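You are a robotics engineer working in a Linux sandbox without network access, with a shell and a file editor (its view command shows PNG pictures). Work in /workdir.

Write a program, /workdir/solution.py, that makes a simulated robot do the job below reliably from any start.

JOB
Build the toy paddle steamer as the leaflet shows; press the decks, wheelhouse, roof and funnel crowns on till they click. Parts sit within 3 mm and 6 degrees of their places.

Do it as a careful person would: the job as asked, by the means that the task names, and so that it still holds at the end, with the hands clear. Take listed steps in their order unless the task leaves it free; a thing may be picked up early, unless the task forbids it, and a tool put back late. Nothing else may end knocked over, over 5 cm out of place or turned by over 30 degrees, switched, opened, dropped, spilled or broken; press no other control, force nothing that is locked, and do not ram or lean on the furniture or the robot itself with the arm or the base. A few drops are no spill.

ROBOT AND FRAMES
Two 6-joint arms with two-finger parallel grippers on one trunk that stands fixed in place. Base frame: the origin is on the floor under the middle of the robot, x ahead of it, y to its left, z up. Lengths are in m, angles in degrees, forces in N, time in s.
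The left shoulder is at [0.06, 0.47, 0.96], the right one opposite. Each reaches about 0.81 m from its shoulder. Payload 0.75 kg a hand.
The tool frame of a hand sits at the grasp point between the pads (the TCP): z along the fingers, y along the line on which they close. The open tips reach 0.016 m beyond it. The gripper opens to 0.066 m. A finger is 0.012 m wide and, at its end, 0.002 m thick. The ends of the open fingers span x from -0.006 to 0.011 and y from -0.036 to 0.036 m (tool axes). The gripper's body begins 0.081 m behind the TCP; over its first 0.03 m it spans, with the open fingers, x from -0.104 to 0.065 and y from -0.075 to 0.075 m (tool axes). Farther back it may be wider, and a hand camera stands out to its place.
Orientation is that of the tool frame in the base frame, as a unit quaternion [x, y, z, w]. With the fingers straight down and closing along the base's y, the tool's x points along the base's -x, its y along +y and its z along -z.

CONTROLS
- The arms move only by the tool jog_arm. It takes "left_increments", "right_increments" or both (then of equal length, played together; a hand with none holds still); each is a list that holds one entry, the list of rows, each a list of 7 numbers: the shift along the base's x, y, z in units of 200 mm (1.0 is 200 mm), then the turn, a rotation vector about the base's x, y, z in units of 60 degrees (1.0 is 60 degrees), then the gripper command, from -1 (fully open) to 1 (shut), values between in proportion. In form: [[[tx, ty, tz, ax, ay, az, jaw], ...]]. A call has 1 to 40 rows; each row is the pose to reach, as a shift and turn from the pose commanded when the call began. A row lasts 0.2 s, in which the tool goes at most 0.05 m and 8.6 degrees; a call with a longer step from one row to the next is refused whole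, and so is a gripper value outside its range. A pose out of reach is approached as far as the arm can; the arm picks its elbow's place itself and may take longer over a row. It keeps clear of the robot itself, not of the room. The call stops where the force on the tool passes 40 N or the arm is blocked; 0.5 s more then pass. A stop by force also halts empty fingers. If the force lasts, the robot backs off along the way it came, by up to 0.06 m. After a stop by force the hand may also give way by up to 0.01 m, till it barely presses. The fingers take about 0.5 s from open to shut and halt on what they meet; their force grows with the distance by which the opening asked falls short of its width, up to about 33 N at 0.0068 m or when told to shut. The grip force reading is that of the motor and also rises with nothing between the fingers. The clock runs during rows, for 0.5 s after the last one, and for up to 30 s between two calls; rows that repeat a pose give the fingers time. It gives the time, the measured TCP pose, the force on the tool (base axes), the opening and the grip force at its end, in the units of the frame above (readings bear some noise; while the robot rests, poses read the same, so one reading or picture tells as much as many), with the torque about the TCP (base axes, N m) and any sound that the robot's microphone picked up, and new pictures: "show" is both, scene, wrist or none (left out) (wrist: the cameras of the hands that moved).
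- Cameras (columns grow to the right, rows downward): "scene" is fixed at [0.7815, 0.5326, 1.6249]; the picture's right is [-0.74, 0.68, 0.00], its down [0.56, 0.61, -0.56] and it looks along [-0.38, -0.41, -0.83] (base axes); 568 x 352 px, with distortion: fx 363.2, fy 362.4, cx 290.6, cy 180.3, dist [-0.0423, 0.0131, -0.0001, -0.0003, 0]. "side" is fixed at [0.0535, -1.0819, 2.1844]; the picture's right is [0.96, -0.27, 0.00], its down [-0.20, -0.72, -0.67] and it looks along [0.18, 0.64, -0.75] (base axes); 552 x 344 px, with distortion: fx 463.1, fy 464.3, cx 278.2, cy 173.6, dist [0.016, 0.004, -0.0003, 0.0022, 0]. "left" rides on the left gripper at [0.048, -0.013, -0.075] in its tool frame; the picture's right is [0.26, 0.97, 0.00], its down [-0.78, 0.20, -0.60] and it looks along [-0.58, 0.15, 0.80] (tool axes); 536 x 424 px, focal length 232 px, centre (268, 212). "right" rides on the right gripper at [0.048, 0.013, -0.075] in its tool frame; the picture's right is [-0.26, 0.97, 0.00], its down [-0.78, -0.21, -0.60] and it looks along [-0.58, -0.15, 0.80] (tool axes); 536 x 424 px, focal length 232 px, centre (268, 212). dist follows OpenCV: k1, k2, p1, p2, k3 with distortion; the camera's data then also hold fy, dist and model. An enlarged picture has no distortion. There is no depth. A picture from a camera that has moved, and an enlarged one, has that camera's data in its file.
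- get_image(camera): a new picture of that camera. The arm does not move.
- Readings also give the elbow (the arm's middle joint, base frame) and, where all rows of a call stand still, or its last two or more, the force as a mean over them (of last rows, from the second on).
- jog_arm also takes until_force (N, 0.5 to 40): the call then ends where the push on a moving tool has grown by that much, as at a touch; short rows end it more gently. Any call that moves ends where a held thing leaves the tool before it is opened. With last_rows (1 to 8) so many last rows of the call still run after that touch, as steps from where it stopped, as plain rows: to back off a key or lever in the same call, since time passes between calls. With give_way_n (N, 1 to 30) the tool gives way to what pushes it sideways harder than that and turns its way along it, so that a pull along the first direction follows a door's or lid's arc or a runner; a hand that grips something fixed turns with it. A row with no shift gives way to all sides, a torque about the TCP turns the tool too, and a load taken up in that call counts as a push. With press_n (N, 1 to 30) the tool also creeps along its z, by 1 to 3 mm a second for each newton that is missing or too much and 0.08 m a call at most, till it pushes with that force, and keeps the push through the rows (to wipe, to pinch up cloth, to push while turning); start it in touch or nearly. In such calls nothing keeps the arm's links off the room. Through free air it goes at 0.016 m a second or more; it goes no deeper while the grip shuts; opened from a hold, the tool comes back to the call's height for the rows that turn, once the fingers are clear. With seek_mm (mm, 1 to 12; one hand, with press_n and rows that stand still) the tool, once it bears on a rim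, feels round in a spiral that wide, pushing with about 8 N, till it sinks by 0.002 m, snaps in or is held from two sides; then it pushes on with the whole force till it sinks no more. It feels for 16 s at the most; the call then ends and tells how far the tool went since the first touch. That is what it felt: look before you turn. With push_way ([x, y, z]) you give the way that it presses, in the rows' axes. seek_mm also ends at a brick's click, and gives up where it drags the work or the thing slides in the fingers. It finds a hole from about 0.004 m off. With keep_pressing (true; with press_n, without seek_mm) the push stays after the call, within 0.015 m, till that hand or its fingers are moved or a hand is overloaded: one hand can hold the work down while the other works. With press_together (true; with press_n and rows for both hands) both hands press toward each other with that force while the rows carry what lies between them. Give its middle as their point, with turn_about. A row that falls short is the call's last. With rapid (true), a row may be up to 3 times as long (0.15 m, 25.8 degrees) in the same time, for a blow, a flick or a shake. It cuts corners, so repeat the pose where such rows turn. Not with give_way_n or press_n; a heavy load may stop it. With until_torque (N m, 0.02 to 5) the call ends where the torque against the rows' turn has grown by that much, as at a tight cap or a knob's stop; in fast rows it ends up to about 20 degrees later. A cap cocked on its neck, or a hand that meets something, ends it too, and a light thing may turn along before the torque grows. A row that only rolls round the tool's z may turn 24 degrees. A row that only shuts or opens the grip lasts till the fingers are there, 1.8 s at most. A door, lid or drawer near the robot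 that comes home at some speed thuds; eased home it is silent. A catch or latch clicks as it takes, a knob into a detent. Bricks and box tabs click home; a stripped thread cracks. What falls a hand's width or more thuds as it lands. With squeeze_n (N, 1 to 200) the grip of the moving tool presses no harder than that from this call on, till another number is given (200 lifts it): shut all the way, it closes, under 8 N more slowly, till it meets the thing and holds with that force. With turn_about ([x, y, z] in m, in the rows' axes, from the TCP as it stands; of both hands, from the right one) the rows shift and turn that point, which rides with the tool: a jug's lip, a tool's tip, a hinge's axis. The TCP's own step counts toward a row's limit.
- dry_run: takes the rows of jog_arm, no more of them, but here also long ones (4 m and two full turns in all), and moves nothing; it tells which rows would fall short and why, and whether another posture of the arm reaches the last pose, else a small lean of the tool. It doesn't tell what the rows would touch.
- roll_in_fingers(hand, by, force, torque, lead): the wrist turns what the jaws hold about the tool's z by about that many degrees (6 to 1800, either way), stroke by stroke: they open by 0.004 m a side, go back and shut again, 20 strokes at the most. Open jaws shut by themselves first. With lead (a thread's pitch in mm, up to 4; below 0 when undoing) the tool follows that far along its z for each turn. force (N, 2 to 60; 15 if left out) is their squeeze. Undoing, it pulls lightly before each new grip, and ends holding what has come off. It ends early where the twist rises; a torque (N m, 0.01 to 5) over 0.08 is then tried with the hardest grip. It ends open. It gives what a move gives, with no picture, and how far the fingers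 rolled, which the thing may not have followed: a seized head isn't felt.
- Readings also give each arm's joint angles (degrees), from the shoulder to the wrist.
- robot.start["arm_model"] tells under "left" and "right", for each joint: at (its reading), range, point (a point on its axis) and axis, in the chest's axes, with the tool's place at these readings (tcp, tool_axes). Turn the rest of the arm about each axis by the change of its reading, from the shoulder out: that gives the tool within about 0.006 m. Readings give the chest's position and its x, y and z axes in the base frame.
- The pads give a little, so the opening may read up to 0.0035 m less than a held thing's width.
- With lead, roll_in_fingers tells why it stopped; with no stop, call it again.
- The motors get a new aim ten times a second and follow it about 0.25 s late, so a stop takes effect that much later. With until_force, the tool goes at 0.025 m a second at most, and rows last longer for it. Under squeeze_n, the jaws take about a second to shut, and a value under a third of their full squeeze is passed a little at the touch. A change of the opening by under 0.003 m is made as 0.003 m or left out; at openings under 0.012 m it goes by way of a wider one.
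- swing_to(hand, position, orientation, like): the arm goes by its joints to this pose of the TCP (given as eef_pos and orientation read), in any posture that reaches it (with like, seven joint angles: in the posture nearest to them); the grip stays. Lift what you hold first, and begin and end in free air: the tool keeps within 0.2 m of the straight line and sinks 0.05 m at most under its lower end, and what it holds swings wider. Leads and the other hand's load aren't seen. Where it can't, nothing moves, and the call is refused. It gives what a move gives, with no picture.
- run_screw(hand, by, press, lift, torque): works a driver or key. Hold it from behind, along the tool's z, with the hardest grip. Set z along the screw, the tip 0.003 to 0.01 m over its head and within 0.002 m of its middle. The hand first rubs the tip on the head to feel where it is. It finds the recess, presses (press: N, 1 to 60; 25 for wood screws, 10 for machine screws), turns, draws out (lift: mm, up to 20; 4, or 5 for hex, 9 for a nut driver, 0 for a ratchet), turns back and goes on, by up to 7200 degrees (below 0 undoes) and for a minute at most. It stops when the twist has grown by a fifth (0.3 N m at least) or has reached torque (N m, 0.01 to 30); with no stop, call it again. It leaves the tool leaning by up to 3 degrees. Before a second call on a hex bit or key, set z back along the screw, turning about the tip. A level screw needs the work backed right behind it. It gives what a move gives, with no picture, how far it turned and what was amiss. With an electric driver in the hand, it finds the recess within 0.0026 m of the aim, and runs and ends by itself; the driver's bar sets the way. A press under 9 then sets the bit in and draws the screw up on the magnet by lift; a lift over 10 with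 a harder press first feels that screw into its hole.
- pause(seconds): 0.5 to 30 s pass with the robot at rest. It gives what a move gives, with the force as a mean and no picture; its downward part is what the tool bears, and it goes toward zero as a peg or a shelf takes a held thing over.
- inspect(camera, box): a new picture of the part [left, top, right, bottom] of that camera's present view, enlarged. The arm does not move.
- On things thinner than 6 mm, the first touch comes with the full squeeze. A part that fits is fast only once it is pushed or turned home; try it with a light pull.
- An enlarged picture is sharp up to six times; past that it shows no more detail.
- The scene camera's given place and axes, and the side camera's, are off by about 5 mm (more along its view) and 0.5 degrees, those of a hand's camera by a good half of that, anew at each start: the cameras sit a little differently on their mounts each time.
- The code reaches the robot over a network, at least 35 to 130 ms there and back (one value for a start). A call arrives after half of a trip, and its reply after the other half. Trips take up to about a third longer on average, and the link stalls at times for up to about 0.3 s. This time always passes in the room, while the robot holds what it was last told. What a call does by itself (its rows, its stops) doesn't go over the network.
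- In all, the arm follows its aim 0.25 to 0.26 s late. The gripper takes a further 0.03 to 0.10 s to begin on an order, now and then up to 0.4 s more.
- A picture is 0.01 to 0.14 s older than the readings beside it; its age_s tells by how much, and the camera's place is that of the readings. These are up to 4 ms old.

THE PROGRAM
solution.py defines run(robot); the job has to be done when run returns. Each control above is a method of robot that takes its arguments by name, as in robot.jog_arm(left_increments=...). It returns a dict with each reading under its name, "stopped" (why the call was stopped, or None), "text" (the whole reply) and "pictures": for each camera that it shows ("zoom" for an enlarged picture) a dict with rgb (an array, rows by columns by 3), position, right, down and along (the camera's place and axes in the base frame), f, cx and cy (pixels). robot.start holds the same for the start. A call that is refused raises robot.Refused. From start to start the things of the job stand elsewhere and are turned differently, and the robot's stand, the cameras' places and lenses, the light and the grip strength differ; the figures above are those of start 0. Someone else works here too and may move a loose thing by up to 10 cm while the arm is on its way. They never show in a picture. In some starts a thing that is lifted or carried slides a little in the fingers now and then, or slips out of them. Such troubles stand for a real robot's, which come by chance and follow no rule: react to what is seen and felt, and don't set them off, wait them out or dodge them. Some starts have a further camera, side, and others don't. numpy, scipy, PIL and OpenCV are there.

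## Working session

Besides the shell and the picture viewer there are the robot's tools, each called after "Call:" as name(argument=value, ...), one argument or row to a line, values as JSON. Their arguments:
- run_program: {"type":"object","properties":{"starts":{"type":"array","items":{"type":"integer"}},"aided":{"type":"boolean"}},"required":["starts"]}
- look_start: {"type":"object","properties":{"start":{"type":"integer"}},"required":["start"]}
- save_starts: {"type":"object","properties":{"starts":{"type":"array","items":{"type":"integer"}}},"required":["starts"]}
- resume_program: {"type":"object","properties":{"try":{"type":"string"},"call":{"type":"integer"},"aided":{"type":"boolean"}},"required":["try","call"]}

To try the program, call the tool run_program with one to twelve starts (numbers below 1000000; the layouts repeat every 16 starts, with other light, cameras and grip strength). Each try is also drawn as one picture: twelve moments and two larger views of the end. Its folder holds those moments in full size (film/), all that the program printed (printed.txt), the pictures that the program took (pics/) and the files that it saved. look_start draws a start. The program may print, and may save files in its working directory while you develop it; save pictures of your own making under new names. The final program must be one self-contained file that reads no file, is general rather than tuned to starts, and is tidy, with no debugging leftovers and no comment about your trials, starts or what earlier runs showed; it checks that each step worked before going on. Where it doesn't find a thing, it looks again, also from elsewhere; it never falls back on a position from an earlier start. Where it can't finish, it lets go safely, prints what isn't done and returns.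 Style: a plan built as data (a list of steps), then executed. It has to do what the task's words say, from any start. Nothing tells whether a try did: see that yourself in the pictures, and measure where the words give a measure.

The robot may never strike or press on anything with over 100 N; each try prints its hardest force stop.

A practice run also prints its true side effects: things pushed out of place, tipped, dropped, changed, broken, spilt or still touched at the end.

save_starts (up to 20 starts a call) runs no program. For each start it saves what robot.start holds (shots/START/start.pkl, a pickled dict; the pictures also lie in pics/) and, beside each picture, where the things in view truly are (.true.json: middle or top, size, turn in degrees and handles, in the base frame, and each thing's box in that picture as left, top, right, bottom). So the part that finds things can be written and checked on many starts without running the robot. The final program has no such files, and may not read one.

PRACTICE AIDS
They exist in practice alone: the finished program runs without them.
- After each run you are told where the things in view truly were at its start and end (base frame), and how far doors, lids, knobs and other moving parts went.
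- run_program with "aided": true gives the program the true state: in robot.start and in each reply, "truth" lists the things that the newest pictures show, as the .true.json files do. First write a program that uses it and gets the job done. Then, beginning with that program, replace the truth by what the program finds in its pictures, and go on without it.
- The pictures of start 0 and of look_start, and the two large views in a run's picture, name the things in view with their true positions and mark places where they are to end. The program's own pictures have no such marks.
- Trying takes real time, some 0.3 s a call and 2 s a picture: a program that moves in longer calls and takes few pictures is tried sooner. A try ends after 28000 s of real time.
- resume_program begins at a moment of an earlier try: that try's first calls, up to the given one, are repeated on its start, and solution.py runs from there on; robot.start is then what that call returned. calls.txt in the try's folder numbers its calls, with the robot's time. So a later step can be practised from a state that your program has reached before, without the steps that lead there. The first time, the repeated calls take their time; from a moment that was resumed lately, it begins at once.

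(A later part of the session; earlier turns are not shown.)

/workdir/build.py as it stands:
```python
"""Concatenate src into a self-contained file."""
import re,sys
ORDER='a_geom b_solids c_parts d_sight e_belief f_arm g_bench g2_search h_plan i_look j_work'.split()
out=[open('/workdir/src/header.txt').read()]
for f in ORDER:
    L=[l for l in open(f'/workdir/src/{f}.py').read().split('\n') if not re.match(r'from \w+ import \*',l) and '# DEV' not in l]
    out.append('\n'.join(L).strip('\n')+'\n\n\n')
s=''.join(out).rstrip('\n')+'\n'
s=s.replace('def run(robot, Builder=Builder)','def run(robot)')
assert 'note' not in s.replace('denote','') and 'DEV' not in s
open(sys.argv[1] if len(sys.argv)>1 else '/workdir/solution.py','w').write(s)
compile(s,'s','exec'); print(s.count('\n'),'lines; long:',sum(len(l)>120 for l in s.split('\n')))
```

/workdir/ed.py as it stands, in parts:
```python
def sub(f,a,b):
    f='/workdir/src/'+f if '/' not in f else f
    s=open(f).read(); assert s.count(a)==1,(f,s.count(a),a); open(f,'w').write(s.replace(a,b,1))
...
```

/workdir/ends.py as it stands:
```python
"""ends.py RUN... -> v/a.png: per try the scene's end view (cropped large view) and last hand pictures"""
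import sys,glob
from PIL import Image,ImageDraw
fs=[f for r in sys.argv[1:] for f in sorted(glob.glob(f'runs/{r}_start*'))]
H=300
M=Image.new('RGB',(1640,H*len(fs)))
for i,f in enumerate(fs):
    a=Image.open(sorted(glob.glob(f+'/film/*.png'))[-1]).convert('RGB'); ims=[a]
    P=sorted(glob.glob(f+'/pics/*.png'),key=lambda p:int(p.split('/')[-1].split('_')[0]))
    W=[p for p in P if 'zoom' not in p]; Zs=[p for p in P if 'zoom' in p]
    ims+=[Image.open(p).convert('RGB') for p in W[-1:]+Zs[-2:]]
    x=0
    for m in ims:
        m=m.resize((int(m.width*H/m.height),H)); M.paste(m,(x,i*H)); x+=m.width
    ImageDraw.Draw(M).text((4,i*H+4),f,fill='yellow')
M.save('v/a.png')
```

View /workdir/v/a.png

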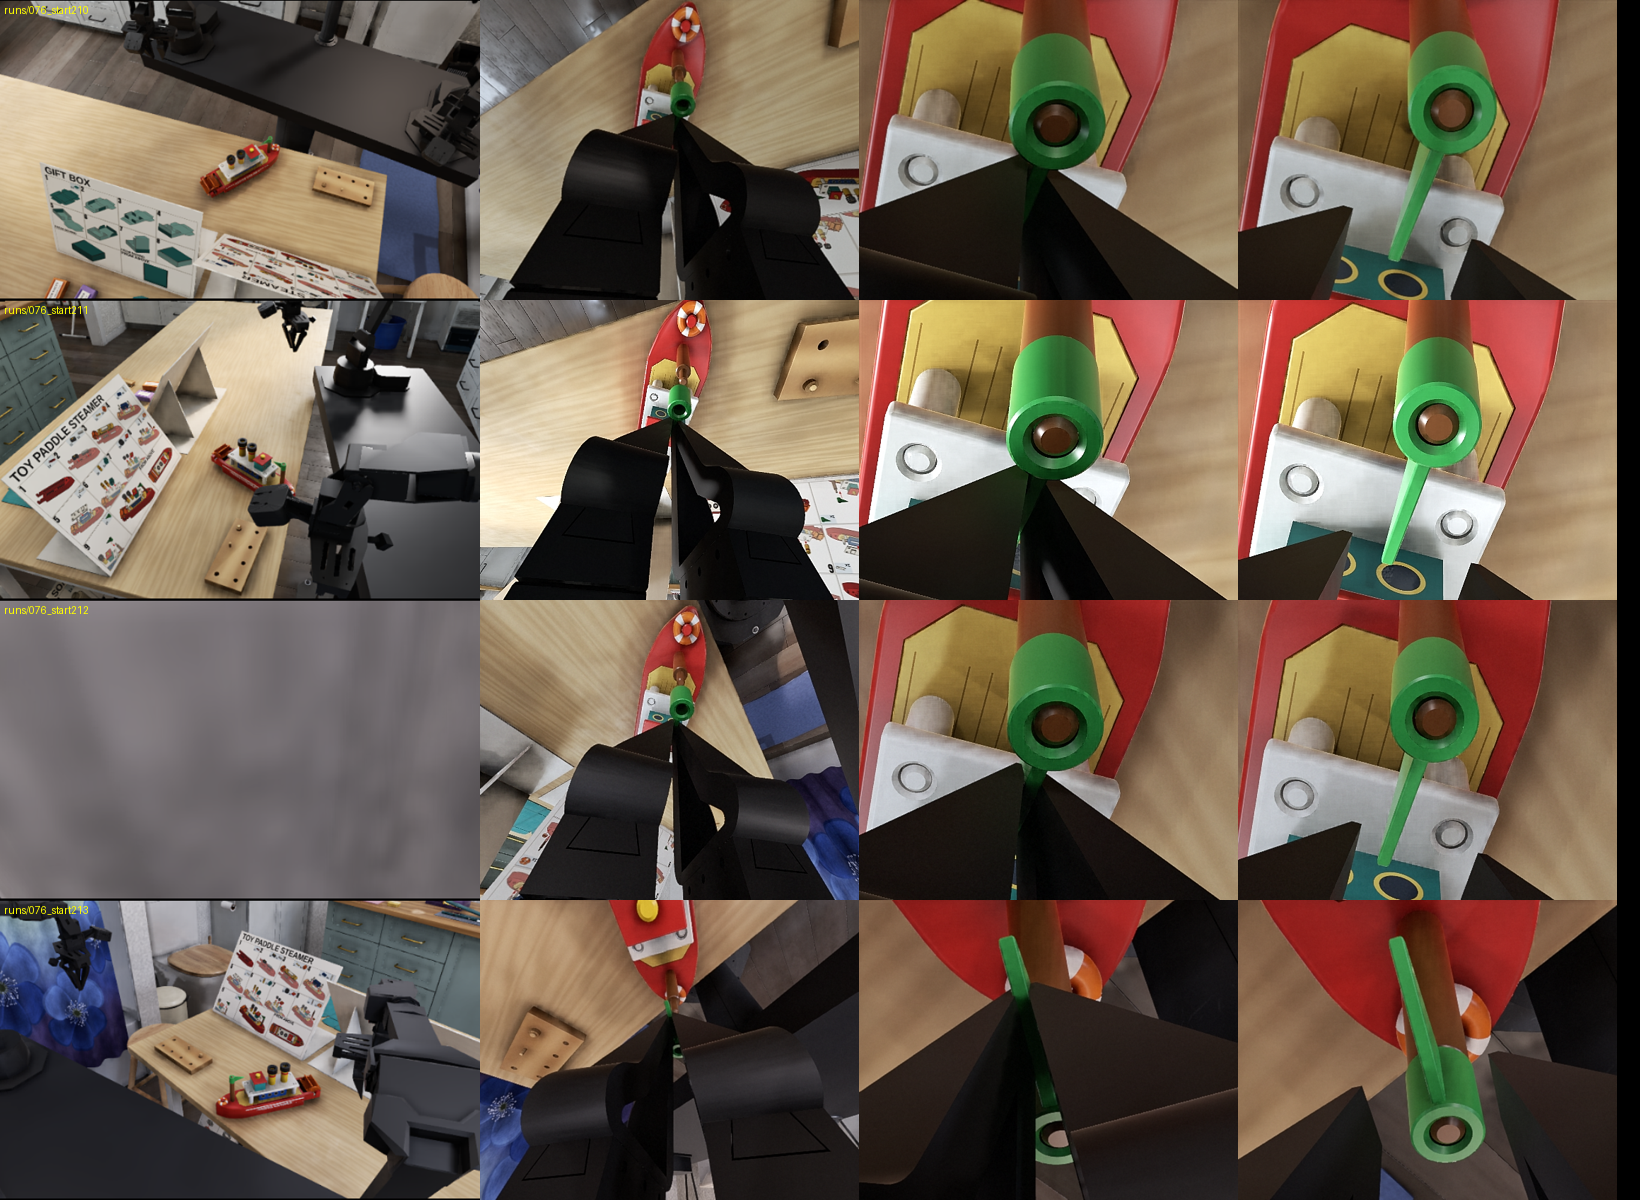

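```bash
cd /workdir && sed -n 290,400p src/j_work.py; grep -n "Mishap(" src/*.py | cut -c1-190
```

```text
        relief, goal = self.relief(thing), self.stops({step: 0}, True)
        leg = first_leg(self, relief, thing, goal)
        for ups, dearest in (((thing.kind.up,), 4 * HANDLING), (thing.kind.rests, np.inf)):
            if not leg or leg.cost > dearest:
                leg = first_leg(self, relief, thing, goal + self.stops(self.layovers(thing, ups), False))
        return leg

    def leg_aside(self, thing, other):
        """A pick and place that takes a part out of another's way, if there is one."""
        berth = (self.site @ BERTHS[next(step.name for step in PLAN if step.kind is thing.kind)])[:3, 3]
        for ups in ((thing.kind.up,), thing.kind.rests):
            choice = self.layovers(thing, ups)
            for step, pose, _, _ in self.stops(choice, True):
                onward = min(stretch(arm, pose[:3, 3]) + stretch(arm, berth) for arm in self.arms)
                choice[step] += min(4 * HANDLING, onward)
                choice[step] += 20 * hindrance(carry(pose, thing.shape.corners), other) * (other.kind is not HULL)
            if choice and (leg := first_leg(self, self.relief(thing), thing, self.stops(choice, True))):
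                return leg
        return None

    def in_the_way(self, thing):
        """A loose part that lies on this one or where the boat is built."""
        for other in self.loose:
            covering = other.kind is FLAG and other.middle[2] > self.floor + 7.5 * MM
            covering = covering and (self.ground.under([other.corners]) & self.ground.under([thing.corners])).any()
            crowding = berth_gap(self.site, other) < (0 if thing.kind is HULL else -10 * MM)
            if other is not thing and (covering or crowding):
                yield other

    def reversal(self, leg):
        """The leg that puts a part back where it is now."""
        thing, rack = leg.thing, self.fitted.get('rack')
        racked = rack and thing.kind is not HULL and self.ground.under([rack.corners])[self.ground.cells(thing.middle)]
        onto, depth = ('rack', 14) if racked else ('table', 0)
        step = Step(onto, thing.kind, onto, inverse(self.fitted[onto].pose) @ thing.pose, depth, drop=1)
        return replace(leg, step=step, carrier=self.fitted[onto], twin=at(), gaps=leg.gaps[::-1])

    def next_errand(self, step):
        """What to do next toward a step: clear the way, carry the part, pull it within reach or make room for that."""
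        parts = [thing for thing in self.of_kind(step.kind) if thing not in self.fitted.values()]
        if not parts or HULL in self.missing:
            raise Mishap(f'no {(HULL if parts else step.kind).name} is to be seen')
        part = parts[0]
        errand = (cheapest(self.leg_aside(other, part) for other in self.in_the_way(part))
                  or cheapest(self.next_leg(thing, step) for thing in parts)
                  or cheapest(tows(self, part))
                  or cheapest(self.leg_aside(other, part) for other in blocker(self, part)))
        if not errand:
            raise Mishap(f'the {step.kind.name} cannot be reached', part)
        return errand

    def advance(self, step):
        """Run one errand toward a step; tells whether that completed it."""
        if 'hull' in self.fitted:
            self.site = self.fitted['hull'].pose
        leg = self.next_errand(step)
        self.noted_leg(leg)  # DEV
        if isinstance(leg, Tow):
            self.tow(leg)
            return False
        self.way_back = self.reversal(leg)
        self.pick(leg)
        self.place(leg)
        if leg.step is step:
            self.fitted[step.name] = leg.thing
            if step.kind is not HULL:
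                self.fitted['hull'].take_aboard(leg.thing)
        return leg.step is step

    def perform(self, step):
        """Work at a step until it is done, choosing grasps the more freely the more went wrong."""
        self.whim, trouble = 0, f'the {step.name} could not be brought to its seat'
        for arm in self.arms:
            arm.blocked.clear()
        for _ in range(16):
            try:
                if self.advance(step):
                    return
            except Mishap as mishap:
                self.note('MISHAP', mishap.args[0])  # DEV
                self.whim, trouble = self.whim + 0.5, mishap.args[0]
                self.recover(*mishap.args[1:])
        raise Defeat(trouble)

    def recover(self, lost=None):
        """After a mishap, put down what is held and find again what went astray."""
        self.astray = [lost] if lost else []
        for arm in self.arms:
            if arm.load and arm.opening > self.way_back.width / 2:
                with contextlib.suppress(Mishap):
                    self.place(self.way_back)
            if arm.load:
                self.astray.append(arm.load)
                self.let_go(arm)
        for thing in self.astray:
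            self.forget(thing)
        with contextlib.suppress(Mishap):
            self.hunt(self.astray[0].middle if self.astray else self.site[:3, 3])
        self.astray = []

    def let_go(self, arm):
        """Lower whatever is still in the fingers to where it came from, and open them."""
        leg = self.way_back
        with contextlib.suppress(Mishap):
            if arm.opening > MM:
                origin = at(z=3) @ self.fitted[leg.step.onto].pose @ leg.step.seat @ leg.reach
                self.travel(arm, origin)
                arm.slide(origin, 0.03, free=False)
        arm.load.attach(self.table)
        arm.load = None
        arm.grip(leg.gaps[1])
src/f_arm.py:38:class Mishap(Exception):
src/f_arm.py:112:                raise Mishap(str(refusal)) from refusal
src/f_arm.py:119:                raise Mishap(self.reply['stopped'])
src/f_arm.py:128:            raise Mishap('a place is out of reach')
src/i_look.py:70:            raise Mishap('a place is out of reach')
src/j_work.py:65:            raise Mishap('the hand cannot get to its place')
src/j_work.py:80:                raise Mishap(f'the {thing.kind.name} lies another way round')
src/j_work.py:82:                raise Mishap(f'the {thing.kind.name} is not where it was', thing)
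src/j_work.py:91:            raise Mishap(f'the {thing.kind.name} did not follow the fingers', thing)
src/j_work.py:100:            raise Mishap(f'the fingers did not close on the {thing.kind.name}', thing)
src/j_work.py:115:            raise Mishap(f'the {thing.kind.name} has shifted in the fingers', lost)
src/j_work.py:131:                raise Mishap(f'the {base.kind.name} is not where it was', base)
src/j_work.py:212:        raise Mishap(f'the {thing.kind.name} does not click')
src/j_work.py:238:            raise Mishap(f'the {thing.kind.name} does not go in', self.base_of(carrier))
src/j_work.py:251:            raise Mishap(f'the {thing.kind.name} is not where it was put', thing)
src/j_work.py:255:                raise Mishap(f'the {thing.kind.name} is not in its seat')
src/j_work.py:331:            raise Mishap(f'no {(HULL if parts else step.kind).name} is to be seen')
src/j_work.py:338:            raise Mishap(f'the {step.kind.name} cannot be reached', part)
```

```bash
cd /workdir && sed -n 1,164p src/f_arm.py; cat ed.py; grep -n "recover\|MISHAP" x2.py
```

```text
from e_belief import *


# ---------------------------------------------------------------- driving an arm

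STIFFNESS = np.array([43, 265, 227, 78, 37, 10.4])              # of the joints, N m per radian
PLAY = np.array([0.27, 0.74, 0.39, 0.05, 0.08, 0.26]) * DEG     # how far a joint trails its command
JITTER = np.array([0.06, 0.14, 0.18, 0.13, 0.2, 0.3]) * DEG     # and how much that scatters
PINCH = np.array([3.1, 0, 15.5]) * MM                           # where the fingertips hold, in the tool
WIDEST = 66 * MM
STEADY = dict(give_way_n=30)                                    # the arm tracks small steps best this way


@functools.cache
def finger_pair(gap):
    """The fingers in the tool's frame, this many millimetres apart."""
    tip = (17.2, -1.9, 8.2, 0.06, 1.66), (-40, -21.9, 19.3, 5.5, 27.2)
    root = (-39.9, -22, 23, 5.5, 27), (-48, -26, 28, 6.3, 28), (-57, -27, 29, 7, 28), (-82, -21, 22, 7.5, 28)
    return Shape(*[
        Solid('black', Loft([[(x, sign * (y + gap / 2), z) for x, y in ((x0, y0), (x1, y0), (x1, y1), (x0, y1))]
                             for z, x0, x1, y0, y1 in levels]), exact=levels is tip)
        for levels in (tip, root) for sign in (1, -1)])


def sag(angles):
    """How far its own weight turns each joint from its command."""
    upper = LINKS[1, 0] * math.cos(angles[1]) + LINKS[1, 2] * math.sin(angles[1])
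    fore = LINKS[2, 0] * math.cos(angles[1] + angles[2])
    torque = -2.5 * forward(angles)[1][2] + (0, 15 * upper + 4.5 * fore, 4.5 * fore, 0, 0, 0)
    return torque / STIFFNESS


def stride(twists):
    """How long a move counts as: by its shift or, if that tells more, by its turn."""
    return np.maximum(length(twists[..., :3]), 0.3 * length(twists[..., 3:]))


class Mishap(Exception):
    """Something did not go as planned; the step may be tried again."""


class Arm:
    def __init__(self, robot, belief, side):
        self.robot, self.side = robot, side
        self.shoulder = Node(belief, None, frame(SHOULDERS[side]), spread(7, 4, 4, 0.4, 0.4, 0))
        self.linkage = Linkage(belief, self.shoulder)
        self.tool = Node(belief, self.linkage, at(), spread(0, 0, 0, 0, 0, 0))
        self.read(robot.start)
        mount = inverse(self.reading) @ camera_pose(robot.start['pictures'][side])
        self.camera = Node(belief, self.tool, mount, spread(2.5, 2.5, 3, 0.2, 0.2, 0.2))
        self.mountings = []
        self.command = self.angles - sag(self.angles)
        self.gap = WIDEST
        self.load = None
        self.sounds = []        # what joints have lately been heard to do
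        self.clicks = 0         # how many have snapped home in all, less those that have popped open
        self.blocked = []       # poses that the tool has lately failed to get to

    def read(self, reply):
        self.reply, self.opening = reply, reply[f'{self.side}_opening']
        self.touching = reply[f'{self.side}_contact_force'][2] > 6.5
        rotation = Rotation.from_quat(reply[f'{self.side}_orientation']).as_matrix()
        self.locate(frame(reply[f'{self.side}_eef_pos'], rotation))

    def read_picture(self, picture):
        """The arm may have settled since its last reading; a picture's camera pose tells where."""
        self.mountings.append(twist_between(self.camera.base, inverse(self.reading) @ camera_pose(picture)))
        self.locate(camera_pose(picture) @ inverse(nudged(self.camera.base, np.median(self.mountings, 0))))

    def locate(self, reading):
        self.reading, self.angles = reading, joints_for(shifted(reading, -SHOULDERS[self.side]))
        self.suppose(self.angles)

    def suppose(self, angles):
        """Set the arm's model to these joint readings."""
        travel = length(angles - self.linkage.angles)
        if travel:
            self.tool.fade(min(travel / (20 * DEG), 1), spread(0.3, 0.3, 0.3, 0.1, 0.1, 0.1))
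            self.tool.loosen(spread(0.1, 0.1, 0.1, 0.04, 0.04, 0.04))
            self.linkage.angles = angles

    def angles_for(self, poses):
        """The joint readings at which the tool truly has these poses."""
        return joints_for(inverse(self.shoulder.pose) @ poses) - self.linkage.offsets

    def pose_at(self, angles):
        return self.shoulder.pose @ forward(angles + self.linkage.offsets)[0]

    @property
    def fingers(self):
        return finger_pair(round(self.opening / MM * 2) / 2)

    @property
    def clicked(self):
        """Whether more joints were heard to snap home than to pop open."""
        return len(self.sounds) > 2 * self.sounds.count('pop')

    def send(self, commands, **options):
        """Command the joints through these angles, one row each."""
        steps = []
        for before, after in zip([self.command] + commands, commands):
            count = 1 + int(stride(twist_between(forward(before)[0], forward(after)[0])) / (43 * MM))
            steps += list(np.linspace(before, after, count + 1)[1:])
        for first in range(0, len(steps), 40):
            origin, rows = forward(self.command)[0], []
            for command in steps[first:first + 40]:
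                twist = twist_between(origin, forward(command)[0])
                rows.append([*twist[:3] / 0.2, *twist[3:] / (60 * DEG), 1 - 2 * self.gap / WIDEST])
            try:
                self.read(self.robot.jog_arm(**{f'{self.side}_increments': [np.array(rows).tolist()]}, **options))
            except self.robot.Refused as refusal:
                raise Mishap(str(refusal)) from refusal
            self.command = steps[first:first + 40][-1]
            for sound in re.findall('snap|click|pop', str(self.reply.get('heard'))):
                self.sounds.append(sound)
                self.clicks += -1 if sound == 'pop' else 1
            if self.reply['stopped']:
                self.command = self.angles - sag(self.angles) / 2
                raise Mishap(self.reply['stopped'])

    def follow(self, path, speed=0.16, free=True, **options):
        """Take the joints along a path of angles, allowing for their sag and play.

        Where a move through free air ends tells how far the supposed command has drifted.
        """
        path = np.array([self.angles, *path])
        if np.isnan(path).any():
            raise Mishap('a place is out of reach')
        poses = [forward(angles)[0] for angles in path]
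        twists = np.array([twist_between(*pair) for pair in zip(poses, poses[1:])])
        rows = np.r_[0, np.cumsum(stride(twists)) / (0.2 * speed)]
        count = math.ceil(rows[-1] + 0.5)
        times = np.minimum(np.arange(1, count + 1) / (count - 0.5), 1) * rows[-1]
        commands, before = [], self.angles
        lean = np.clip((self.command - self.angles + sag(self.angles)) / PLAY, -0.99, 0.99)
        for angles in np.stack([np.interp(times, rows, column) for column in path.T], 1):
            moving = abs(angles - before) > JITTER / 2
            lean, before = np.where(moving, np.sign(angles - before), lean), np.where(moving, angles, before)
            commands.append(angles - sag(angles) + lean * PLAY)
        self.send(commands + commands[-1:], **options)
        if free:
            lead = self.command - self.angles + sag(self.angles)
            expected = np.where(abs(lean) == 1, lean * PLAY, lead.clip(-PLAY, PLAY))
            self.command = self.command - (lead - expected) * (0.8 if count > 4 else 0.5)

    def slide(self, pose, speed=0.1, free=True):
        """Take the tool straight to a pose."""
        start = self.pose_at(self.angles)
        twist = twist_between(start, pose @ inverse(self.tool.local))
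        count = 1 + int(stride(twist) / (8 * MM))
        self.follow([self.angles_for(nudged(start, twist * (k + 1) / count)) for k in range(count)],
                    speed, free, **STEADY)

    def grip(self, gap, **options):
        self.gap = gap
        self.send([self.command], **STEADY, **options)

    def press(self, force):
        """Bear down at the fingertips with this force; the robot may cut it short."""
        rates = in_axes(self.shoulder.pose[:3, :3]) @ self.linkage.solved()[1]
        torque = -force * (lever(self.tool.pose[:3, :3] @ PINCH) @ rates)[2]
        goal = self.angles - sag(self.angles) + torque / STIFFNESS
        with contextlib.suppress(Mishap):
            self.send(list(np.linspace(self.command, goal, 4)[1:]))
def sub(f,a,b):
    f='/workdir/src/'+f if '/' not in f else f
    s=open(f).read(); assert s.count(a)==1,(f,s.count(a),a); open(f,'w').write(s.replace(a,b,1))
def between(f,a,z,b):
    f='/workdir/src/'+f if '/' not in f else f
    s=open(f).read(); i=s.index(a); j=s.index(z,i+1) if z else len(s); open(f,'w').write(s[:i]+b+s[j:])
17:    def recover(s,*a):
20:        super().recover(*a)
```

```bash
cd /workdir && cat heard.py; sed -n 10,40p x2.py; python - <<'E'
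from ed import sub
sub('j_work.py',"""                self.whim, trouble = self.whim + 0.5, mishap.args[0]
""","""                self.whim, trouble = self.whim + 0.5, mishap.args[0]
                print(f'Setback with the {step.name}: {trouble}.')
""")
E
python heard.py 075 2>&1 | cut -c1-300 | head -20
```

```text
import sys,glob
from rec import records
for f in sys.argv[1:]:
  for d in sorted(glob.glob(f'/workdir/runs/{f}*')):
    try: h=[(i,r[2].get('heard')) for i,r in enumerate(records(d+'/rec.pkl')) if isinstance(r[2],dict) and r[2].get('heard')]
    except Exception as e: print(d,e); continue
    s=' '.join(x for _,x in h)
    print(d.split('/')[-1],'net',s.count('snap')+s.count('click')-s.count('pop'),' '.join(f'{i}:{x}' for i,x in h if x!='snap'))
OPT=dict(mishaps=5,until=None)
def tilt(T): return angle_between(T[:3,2],-Z)/DEG
def angle_between(a, b): return math.acos(np.clip(unit(a) @ unit(b), -1, 1))
class Logged(Builder):
    def __init__(s,robot):
        s.fits=[]; s.words=[]; s.t0=time.time(); super().__init__(robot)
    def note(s,*a): print(f'[{s.robot.n} {s.robot.t:.0f}s]',*a,file=open('log.txt','a'))
    def recover(s,*a):
        OPT['mishaps']-=1
        if OPT['mishaps']<0: raise Defeat('dev limit')
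        super().recover(*a)
    def perform(s,step):
        super().perform(step)
        if step.name==OPT['until']: raise Defeat('dev stop')
    def noted_fit(s,view,t,fit):
        if fit:
            d=twist_between(t.seen_from(view.arm.camera)[0],fit.pose)/U
            s.fits.append((fit.outline,fit.pose)); s.words.append(f'{t.kind.name} {fit.quality:.2f} d{length(d[:3]):.1f}/{length(d[3:]):.1f}')
    def photograph(s,*a): s.fits=[]; s.words=[]; dump(s,f's/{s.robot.n+1}.pkl'); return super().photograph(*a)
    def looked(s,view):
        os.makedirs('o',exist_ok=True); cv2.imwrite(f'o/{s.robot.n}.jpg',pshapes.draw(view,s.fits)); s.note('  look','; '.join(s.words))
    def state(s,arm,tag,miss):
        r=arm.reply; h=arm.side
        s.note('  '+tag,miss.round(1),'F',r[h+'_contact_force'],{k:v for k,v in r.items() if not k.startswith(('left_','right_','chest','left joints','right joints')) and k not in('t','text','pictures','truth') and v} or '')
    def noted_leg(s,l):
        if hasattr(s.robot,'n'): dump(s,f's/L{s.robot.n}.pkl')
        if isinstance(l,Tow): return s.note('LEG TOW',l.thing.kind.name,l.arm.side,'%.1f'%l.cost,l.pull.round(3),(carry(l.reach,PINCH)/MM).round(),round(tilt(l.source(0))))
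        T=l.thing.pose@l.reach; E=l.carrier.pose@l.step.seat@inverse(l.twin)@l.grasp
        s.note('LEG',l.thing.kind.name,'->',l.step.name,l.arm.side,'cost %.1f tilt %.0f/%.0f skew %.0f'%(l.cost,tilt(T),tilt(E),length(twist_between(l.reach,l.grasp)[3:])/DEG),'pinch',(carry(l.grasp,PINCH)/MM).round(0),'spare',((np.array(l.gaps)-l.width)/MM).round(),T[:2,3].round(2),E[:2,3].round(2),'real %.0f cpu %.0f rss %d'%(time.time()-s.t0,time.process_time(),resource.getrusage(0).ru_maxrss/1024))
import c_parts
CONST=[k for k in vars(c_parts).values() if isinstance(k,Kind)]+PLAN+list(SHAPES.values())+RACK_SEATS
/workdir/runs/075_start149 [Errno 2] No such file or directory: '/workdir/runs/075_start149/rec.pkl'
/workdir/runs/075_start152 [Errno 2] No such file or directory: '/workdir/runs/075_start152/rec.pkl'
/workdir/runs/075_start153 [Errno 2] No such file or directory: '/workdir/runs/075_start153/rec.pkl'
/workdir/runs/075_start154 [Errno 2] No such file or directory: '/workdir/runs/075_start154/rec.pkl'
```

```bash
cd /workdir && grep -h -o "'heard': '[^']*'" runs/0[4-7]*/log.txt 2>/dev/null | sort | uniq -c | sort -rn | head; python - <<'E'
from ed import sub
sub('f_arm.py',"""            for sound in re.findall('snap|click|pop', str(self.reply.get('heard'))):
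                self.sounds.append(sound)
                self.clicks += -1 if sound == 'pop' else 1
""","""            self.listen(str(self.reply.get('heard')))
""")
sub('f_arm.py',"""    def send(self, commands, **options):
""","""    def listen(self, heard):
        for sound in re.findall('snap|click|pop', heard):
            self.sounds.append(sound)
            self.clicks += -1 if sound == 'pop' else 1
        if 'thud' in heard:
            print('Something was heard to fall.')

    def send(self, commands, **options):
""")
E
python build.py && diff old/solution_076.py solution.py; cp solution.py old/solution_077.py; python -c "import solution"
```

```text
    510 'heard': 'snap'
      3 'heard': 'snap, pop'
      2 'heard': 'pop, snap'
      2 'heard': 'pop'
2588 lines; long: 0
1014a1015,1021
>     def listen(self, heard):
>         for sound in re.findall('snap|click|pop', heard):
>             self.sounds.append(sound)
>             self.clicks += -1 if sound == 'pop' else 1
>         if 'thud' in heard:
>             print('Something was heard to fall.')
> 
1031,1033c1038
<             for sound in re.findall('snap|click|pop', str(self.reply.get('heard'))):
<                 self.sounds.append(sound)
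<                 self.clicks += -1 if sound == 'pop' else 1
---
>             self.listen(str(self.reply.get('heard')))
2515a2521
>                 print(f'Setback with the {step.name}: {trouble}.')
```

Call:
run_program(
  starts=[214,215,216,217],
)

```text
start 214: the program ran to its end; ended at 920 s after 814 calls; force stops 0; side effects: none; picture: runs/077_start214/film.png
truly, at the start (base frame, m): boat hull middle [0.505, -0.033, 0.76], turned -93.0 degrees; ballast bar middle [0.343, 0.03, 0.743], turned -1.0 degrees; clockwork motor middle [0.411, 0.085, 0.746], turned 177.0 degrees; paddle wheel middle [0.371, -0.048, 0.759], turned -93.0 degrees; deck pillar middle [0.309, 0.094, 0.756], turned -60.0 degrees; deck pillar middle [0.586, 0.125, 0.756], turned 124.0 degrees; deck pillar middle [0.442, 0.121, 0.756], turned -71.0 degrees; deck pillar middle [0.349, 0.008, 0.756], turned 13.0 degrees; boat funnel middle [0.337, -0.351, 0.758], turned -38.0 degrees; boat funnel middle [0.281, -0.218, 0.758], turned -68.0 degrees; boat saloon middle [0.48, 0.217, 0.748], turned -84.0 degrees; boat mast middle [0.395, 0.282, 0.787], turned -103.0 degrees; boat flag middle [0.553, 0.276, 0.762], turned -7.0 degrees; life ring middle [0.366, 0.155, 0.765], turned -103.0 degrees; main deck middle [0.573, 0.289, 0.744], turned -97.0 degrees; funnel crown middle [0.432, 0.027, 0.742], turned -63.0 degrees
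truly, at the end (base frame, m): boat hull middle [0.407, -0.081, 0.76], turned 160.0 degrees; ballast bar middle [0.377, -0.071, 0.747], turned 160.0 degrees; clockwork motor middle [0.46, -0.1, 0.75], turned -20.0 degrees; paddle wheel middle [0.524, -0.123, 0.763], turned 160.0 degrees; deck pillar middle [0.478, -0.087, 0.785], turned -142.0 degrees; deck pillar middle [0.367, -0.047, 0.785], turned 119.0 degrees; deck pillar middle [0.354, -0.083, 0.785], turned 16.0 degrees; deck pillar middle [0.466, -0.122, 0.785], turned -73.0 degrees; boat funnel middle [0.419, -0.086, 0.827], turned 176.0 degrees; boat funnel middle [0.451, -0.097, 0.827], turned 56.0 degrees; boat saloon middle [0.416, -0.084, 0.785], turned 160.0 degrees; boat mast middle [0.32, -0.05, 0.805], turned 102.0 degrees; boat flag middle [0.332, -0.055, 0.843], turned 160.0 degrees; life ring middle [0.295, -0.041, 0.776], turned 6.0 degrees; main deck middle [0.412, -0.083, 0.772], turned 160.0 degrees; funnel crown middle [0.419, -0.086, 0.849], turned -92.0 degrees
All 19 parts are fitted.
6 of 6 joints have clicked home.

start 215: the program ran to its end; ended at 898 s after 796 calls; force stops 0; side effects: none; picture: runs/077_start215/film.png
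truly, at the start (base frame, m): boat hull middle [0.467, 0.041, 0.769], turned -91.0 degrees; ballast bar middle [0.54, 0.149, 0.752], turned 88.0 degrees; clockwork motor middle [0.31, 0.111, 0.755], turned -151.0 degrees; paddle wheel middle [0.37, -0.023, 0.769], turned -74.0 degrees; deck pillar middle [0.421, 0.4, 0.765], turned -17.0 degrees; deck pillar middle [0.395, 0.156, 0.765], turned -79.0 degrees; deck pillar middle [0.256, 0.369, 0.765], turned 18.0 degrees; deck pillar middle [0.554, 0.069, 0.765], turned 136.0 degrees; boat funnel middle [0.364, 0.045, 0.767], turned 171.0 degrees; boat funnel middle [0.555, 0.006, 0.767], turned 166.0 degrees; boat saloon middle [0.442, 0.327, 0.758], turned -88.0 degrees; boat mast middle [0.372, 0.383, 0.796], turned -90.0 degrees; boat flag middle [0.294, 0.368, 0.754], turned 72.0 degrees; life ring middle [0.373, 0.253, 0.774], turned -90.0 degrees; main deck middle [0.514, 0.385, 0.754], turned 98.0 degrees; funnel crown middle [0.553, -0.429, 0.752], turned -112.0 degrees
truly, at the end (base frame, m): boat hull middle [0.373, 0.02, 0.769], turned -142.0 degrees; ballast bar middle [0.348, 0.0, 0.756], turned 38.0 degrees; clockwork motor middle [0.417, 0.055, 0.759], turned 38.0 degrees; paddle wheel middle [0.47, 0.097, 0.773], turned 38.0 degrees; deck pillar middle [0.415, 0.078, 0.794], turned 7.0 degrees; deck pillar middle [0.439, 0.048, 0.794], turned 40.0 degrees; deck pillar middle [0.346, -0.025, 0.794], turned 64.0 degrees; deck pillar middle [0.323, 0.005, 0.794], turned 158.0 degrees; boat funnel middle [0.41, 0.049, 0.837], turned 0.0 degrees; boat funnel middle [0.383, 0.028, 0.837], turned -141.0 degrees; boat saloon middle [0.381, 0.026, 0.794], turned 38.0 degrees; boat mast middle [0.3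, -0.037, 0.814], turned 102.0 degrees; boat flag middle [0.31, -0.029, 0.852], turned -142.0 degrees; life ring middle [0.28, -0.053, 0.785], turned 69.0 degrees; main deck middle [0.377, 0.023, 0.782], turned -142.0 degrees; funnel crown middle [0.383, 0.028, 0.858], turned -23.0 degrees
Setback with the upper deck: the upper deck is not where it was.
All 19 parts are fitted.
6 of 6 joints have clicked home.

start 216: the program ran to its end; ended at 1007 s after 805 calls; force stops 0; side effects: none; picture: runs/077_start216/film.png
truly, at the start (base frame, m): boat hull middle [0.503, -0.08, 0.755], turned -85.0 degrees; ballast bar middle [0.339, 0.041, 0.738], turned 92.0 degrees; clockwork motor middle [0.365, -0.225, 0.741], turned 170.0 degrees; paddle wheel middle [0.398, -0.07, 0.754], turned -71.0 degrees; deck pillar middle [0.325, 0.316, 0.751], turned 150.0 degrees; deck pillar middle [0.464, 0.113, 0.751], turned -101.0 degrees; deck pillar middle [0.304, 0.096, 0.751], turned 12.0 degrees; deck pillar middle [0.38, 0.074, 0.751], turned 89.0 degrees; boat funnel middle [0.44, -0.378, 0.753], turned -77.0 degrees; boat funnel middle [0.376, -0.166, 0.753], turned 161.0 degrees; boat saloon middle [0.463, 0.282, 0.744], turned 87.0 degrees; boat mast middle [0.406, 0.287, 0.782], turned -90.0 degrees; boat flag middle [0.578, 0.078, 0.74], turned -72.0 degrees; life ring middle [0.407, 0.157, 0.76], turned -90.0 degrees; main deck middle [0.542, 0.22, 0.739], turned -96.0 degrees; funnel crown middle [0.372, -0.34, 0.737], turned 56.0 degrees
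truly, at the end (base frame, m): boat hull middle [0.387, -0.039, 0.755], turned 139.0 degrees; ballast bar middle [0.364, -0.018, 0.742], turned 139.0 degrees; clockwork motor middle [0.43, -0.076, 0.745], turned -41.0 degrees; paddle wheel middle [0.481, -0.121, 0.758], turned -41.0 degrees; deck pillar middle [0.338, -0.021, 0.78], turned -19.0 degrees; deck pillar middle [0.363, 0.007, 0.78], turned -114.0 degrees; deck pillar middle [0.427, -0.098, 0.78], turned 52.0 degrees; deck pillar middle [0.452, -0.07, 0.78], turned 150.0 degrees; boat funnel middle [0.397, -0.048, 0.822], turned -113.0 degrees; boat funnel middle [0.423, -0.07, 0.822], turned 44.0 degrees; boat saloon middle [0.395, -0.045, 0.78], turned -41.0 degrees; boat mast middle [0.317, 0.021, 0.8], turned 130.0 degrees; boat flag middle [0.328, 0.013, 0.838], turned 140.0 degrees; life ring middle [0.297, 0.038, 0.771], turned -164.0 degrees; main deck middle [0.391, -0.042, 0.767], turned 139.0 degrees; funnel crown middle [0.423, -0.07, 0.844], turned -5.0 degrees
Setback with the hull: stopped in row 39 (right hand): the held thing left the tool; the commanded pose is now the measured one.
All 19 parts are fitted.
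6 of 6 joints have clicked home.

start 217: the program ran to its end; ended at 885 s after 780 calls; force stops 0; side effects: none; picture: runs/077_start217/film.png
truly, at the start (base frame, m): boat hull middle [0.526, 0.036, 0.758], turned -85.0 degrees; ballast bar middle [0.32, 0.118, 0.741], turned -167.0 degrees; clockwork motor middle [0.425, 0.035, 0.744], turned -54.0 degrees; paddle wheel middle [0.429, -0.058, 0.758], turned -87.0 degrees; deck pillar middle [0.369, 0.358, 0.754], turned -51.0 degrees; deck pillar middle [0.277, 0.079, 0.754], turned 103.0 degrees; deck pillar middle [0.261, 0.11, 0.754], turned -58.0 degrees; deck pillar middle [0.275, 0.393, 0.754], turned 82.0 degrees; boat funnel middle [0.63, -0.341, 0.756], turned 44.0 degrees; boat funnel middle [0.343, -0.057, 0.756], turned -31.0 degrees; boat saloon middle [0.389, 0.301, 0.747], turned -76.0 degrees; boat mast middle [0.302, 0.354, 0.785], turned -73.0 degrees; boat flag middle [0.412, 0.324, 0.738], turned -52.0 degrees; life ring middle [0.339, 0.229, 0.763], turned -73.0 degrees; main deck middle [0.462, 0.335, 0.742], turned 115.0 degrees; funnel crown middle [0.42, -0.243, 0.74], turned 66.0 degrees
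truly, at the end (base frame, m): boat hull middle [0.389, 0.033, 0.758], turned 38.0 degrees; ballast bar middle [0.414, 0.053, 0.745], turned 38.0 degrees; clockwork motor middle [0.344, -0.001, 0.748], turned -142.0 degrees; paddle wheel middle [0.291, -0.043, 0.761], turned -142.0 degrees; deck pillar middle [0.346, -0.024, 0.783], turned 86.0 degrees; deck pillar middle [0.323, 0.006, 0.783], turned 44.0 degrees; deck pillar middle [0.439, 0.049, 0.783], turned 175.0 degrees; boat funnel middle [0.378, 0.025, 0.825], turned 26.0 degrees; boat funnel middle [0.352, 0.004, 0.825], turned 61.0 degrees; boat saloon middle [0.381, 0.028, 0.783], turned -142.0 degrees; boat mast middle [0.461, 0.09, 0.803], turned 46.0 degrees; boat flag middle [0.452, 0.081, 0.841], turned 41.0 degrees; life ring middle [0.482, 0.106, 0.774], turned 87.0 degrees; main deck middle [0.385, 0.03, 0.771], turned 38.0 degrees; funnel crown middle [0.352, 0.004, 0.847], turned 15.0 degrees; funnel crown middle [0.378, 0.025, 0.847], turned -2.0 degrees
All 19 parts are fitted.
6 of 6 joints have clicked home.
```

```bash
cd /workdir; python ends.py 077
```

```text
(no output)
```

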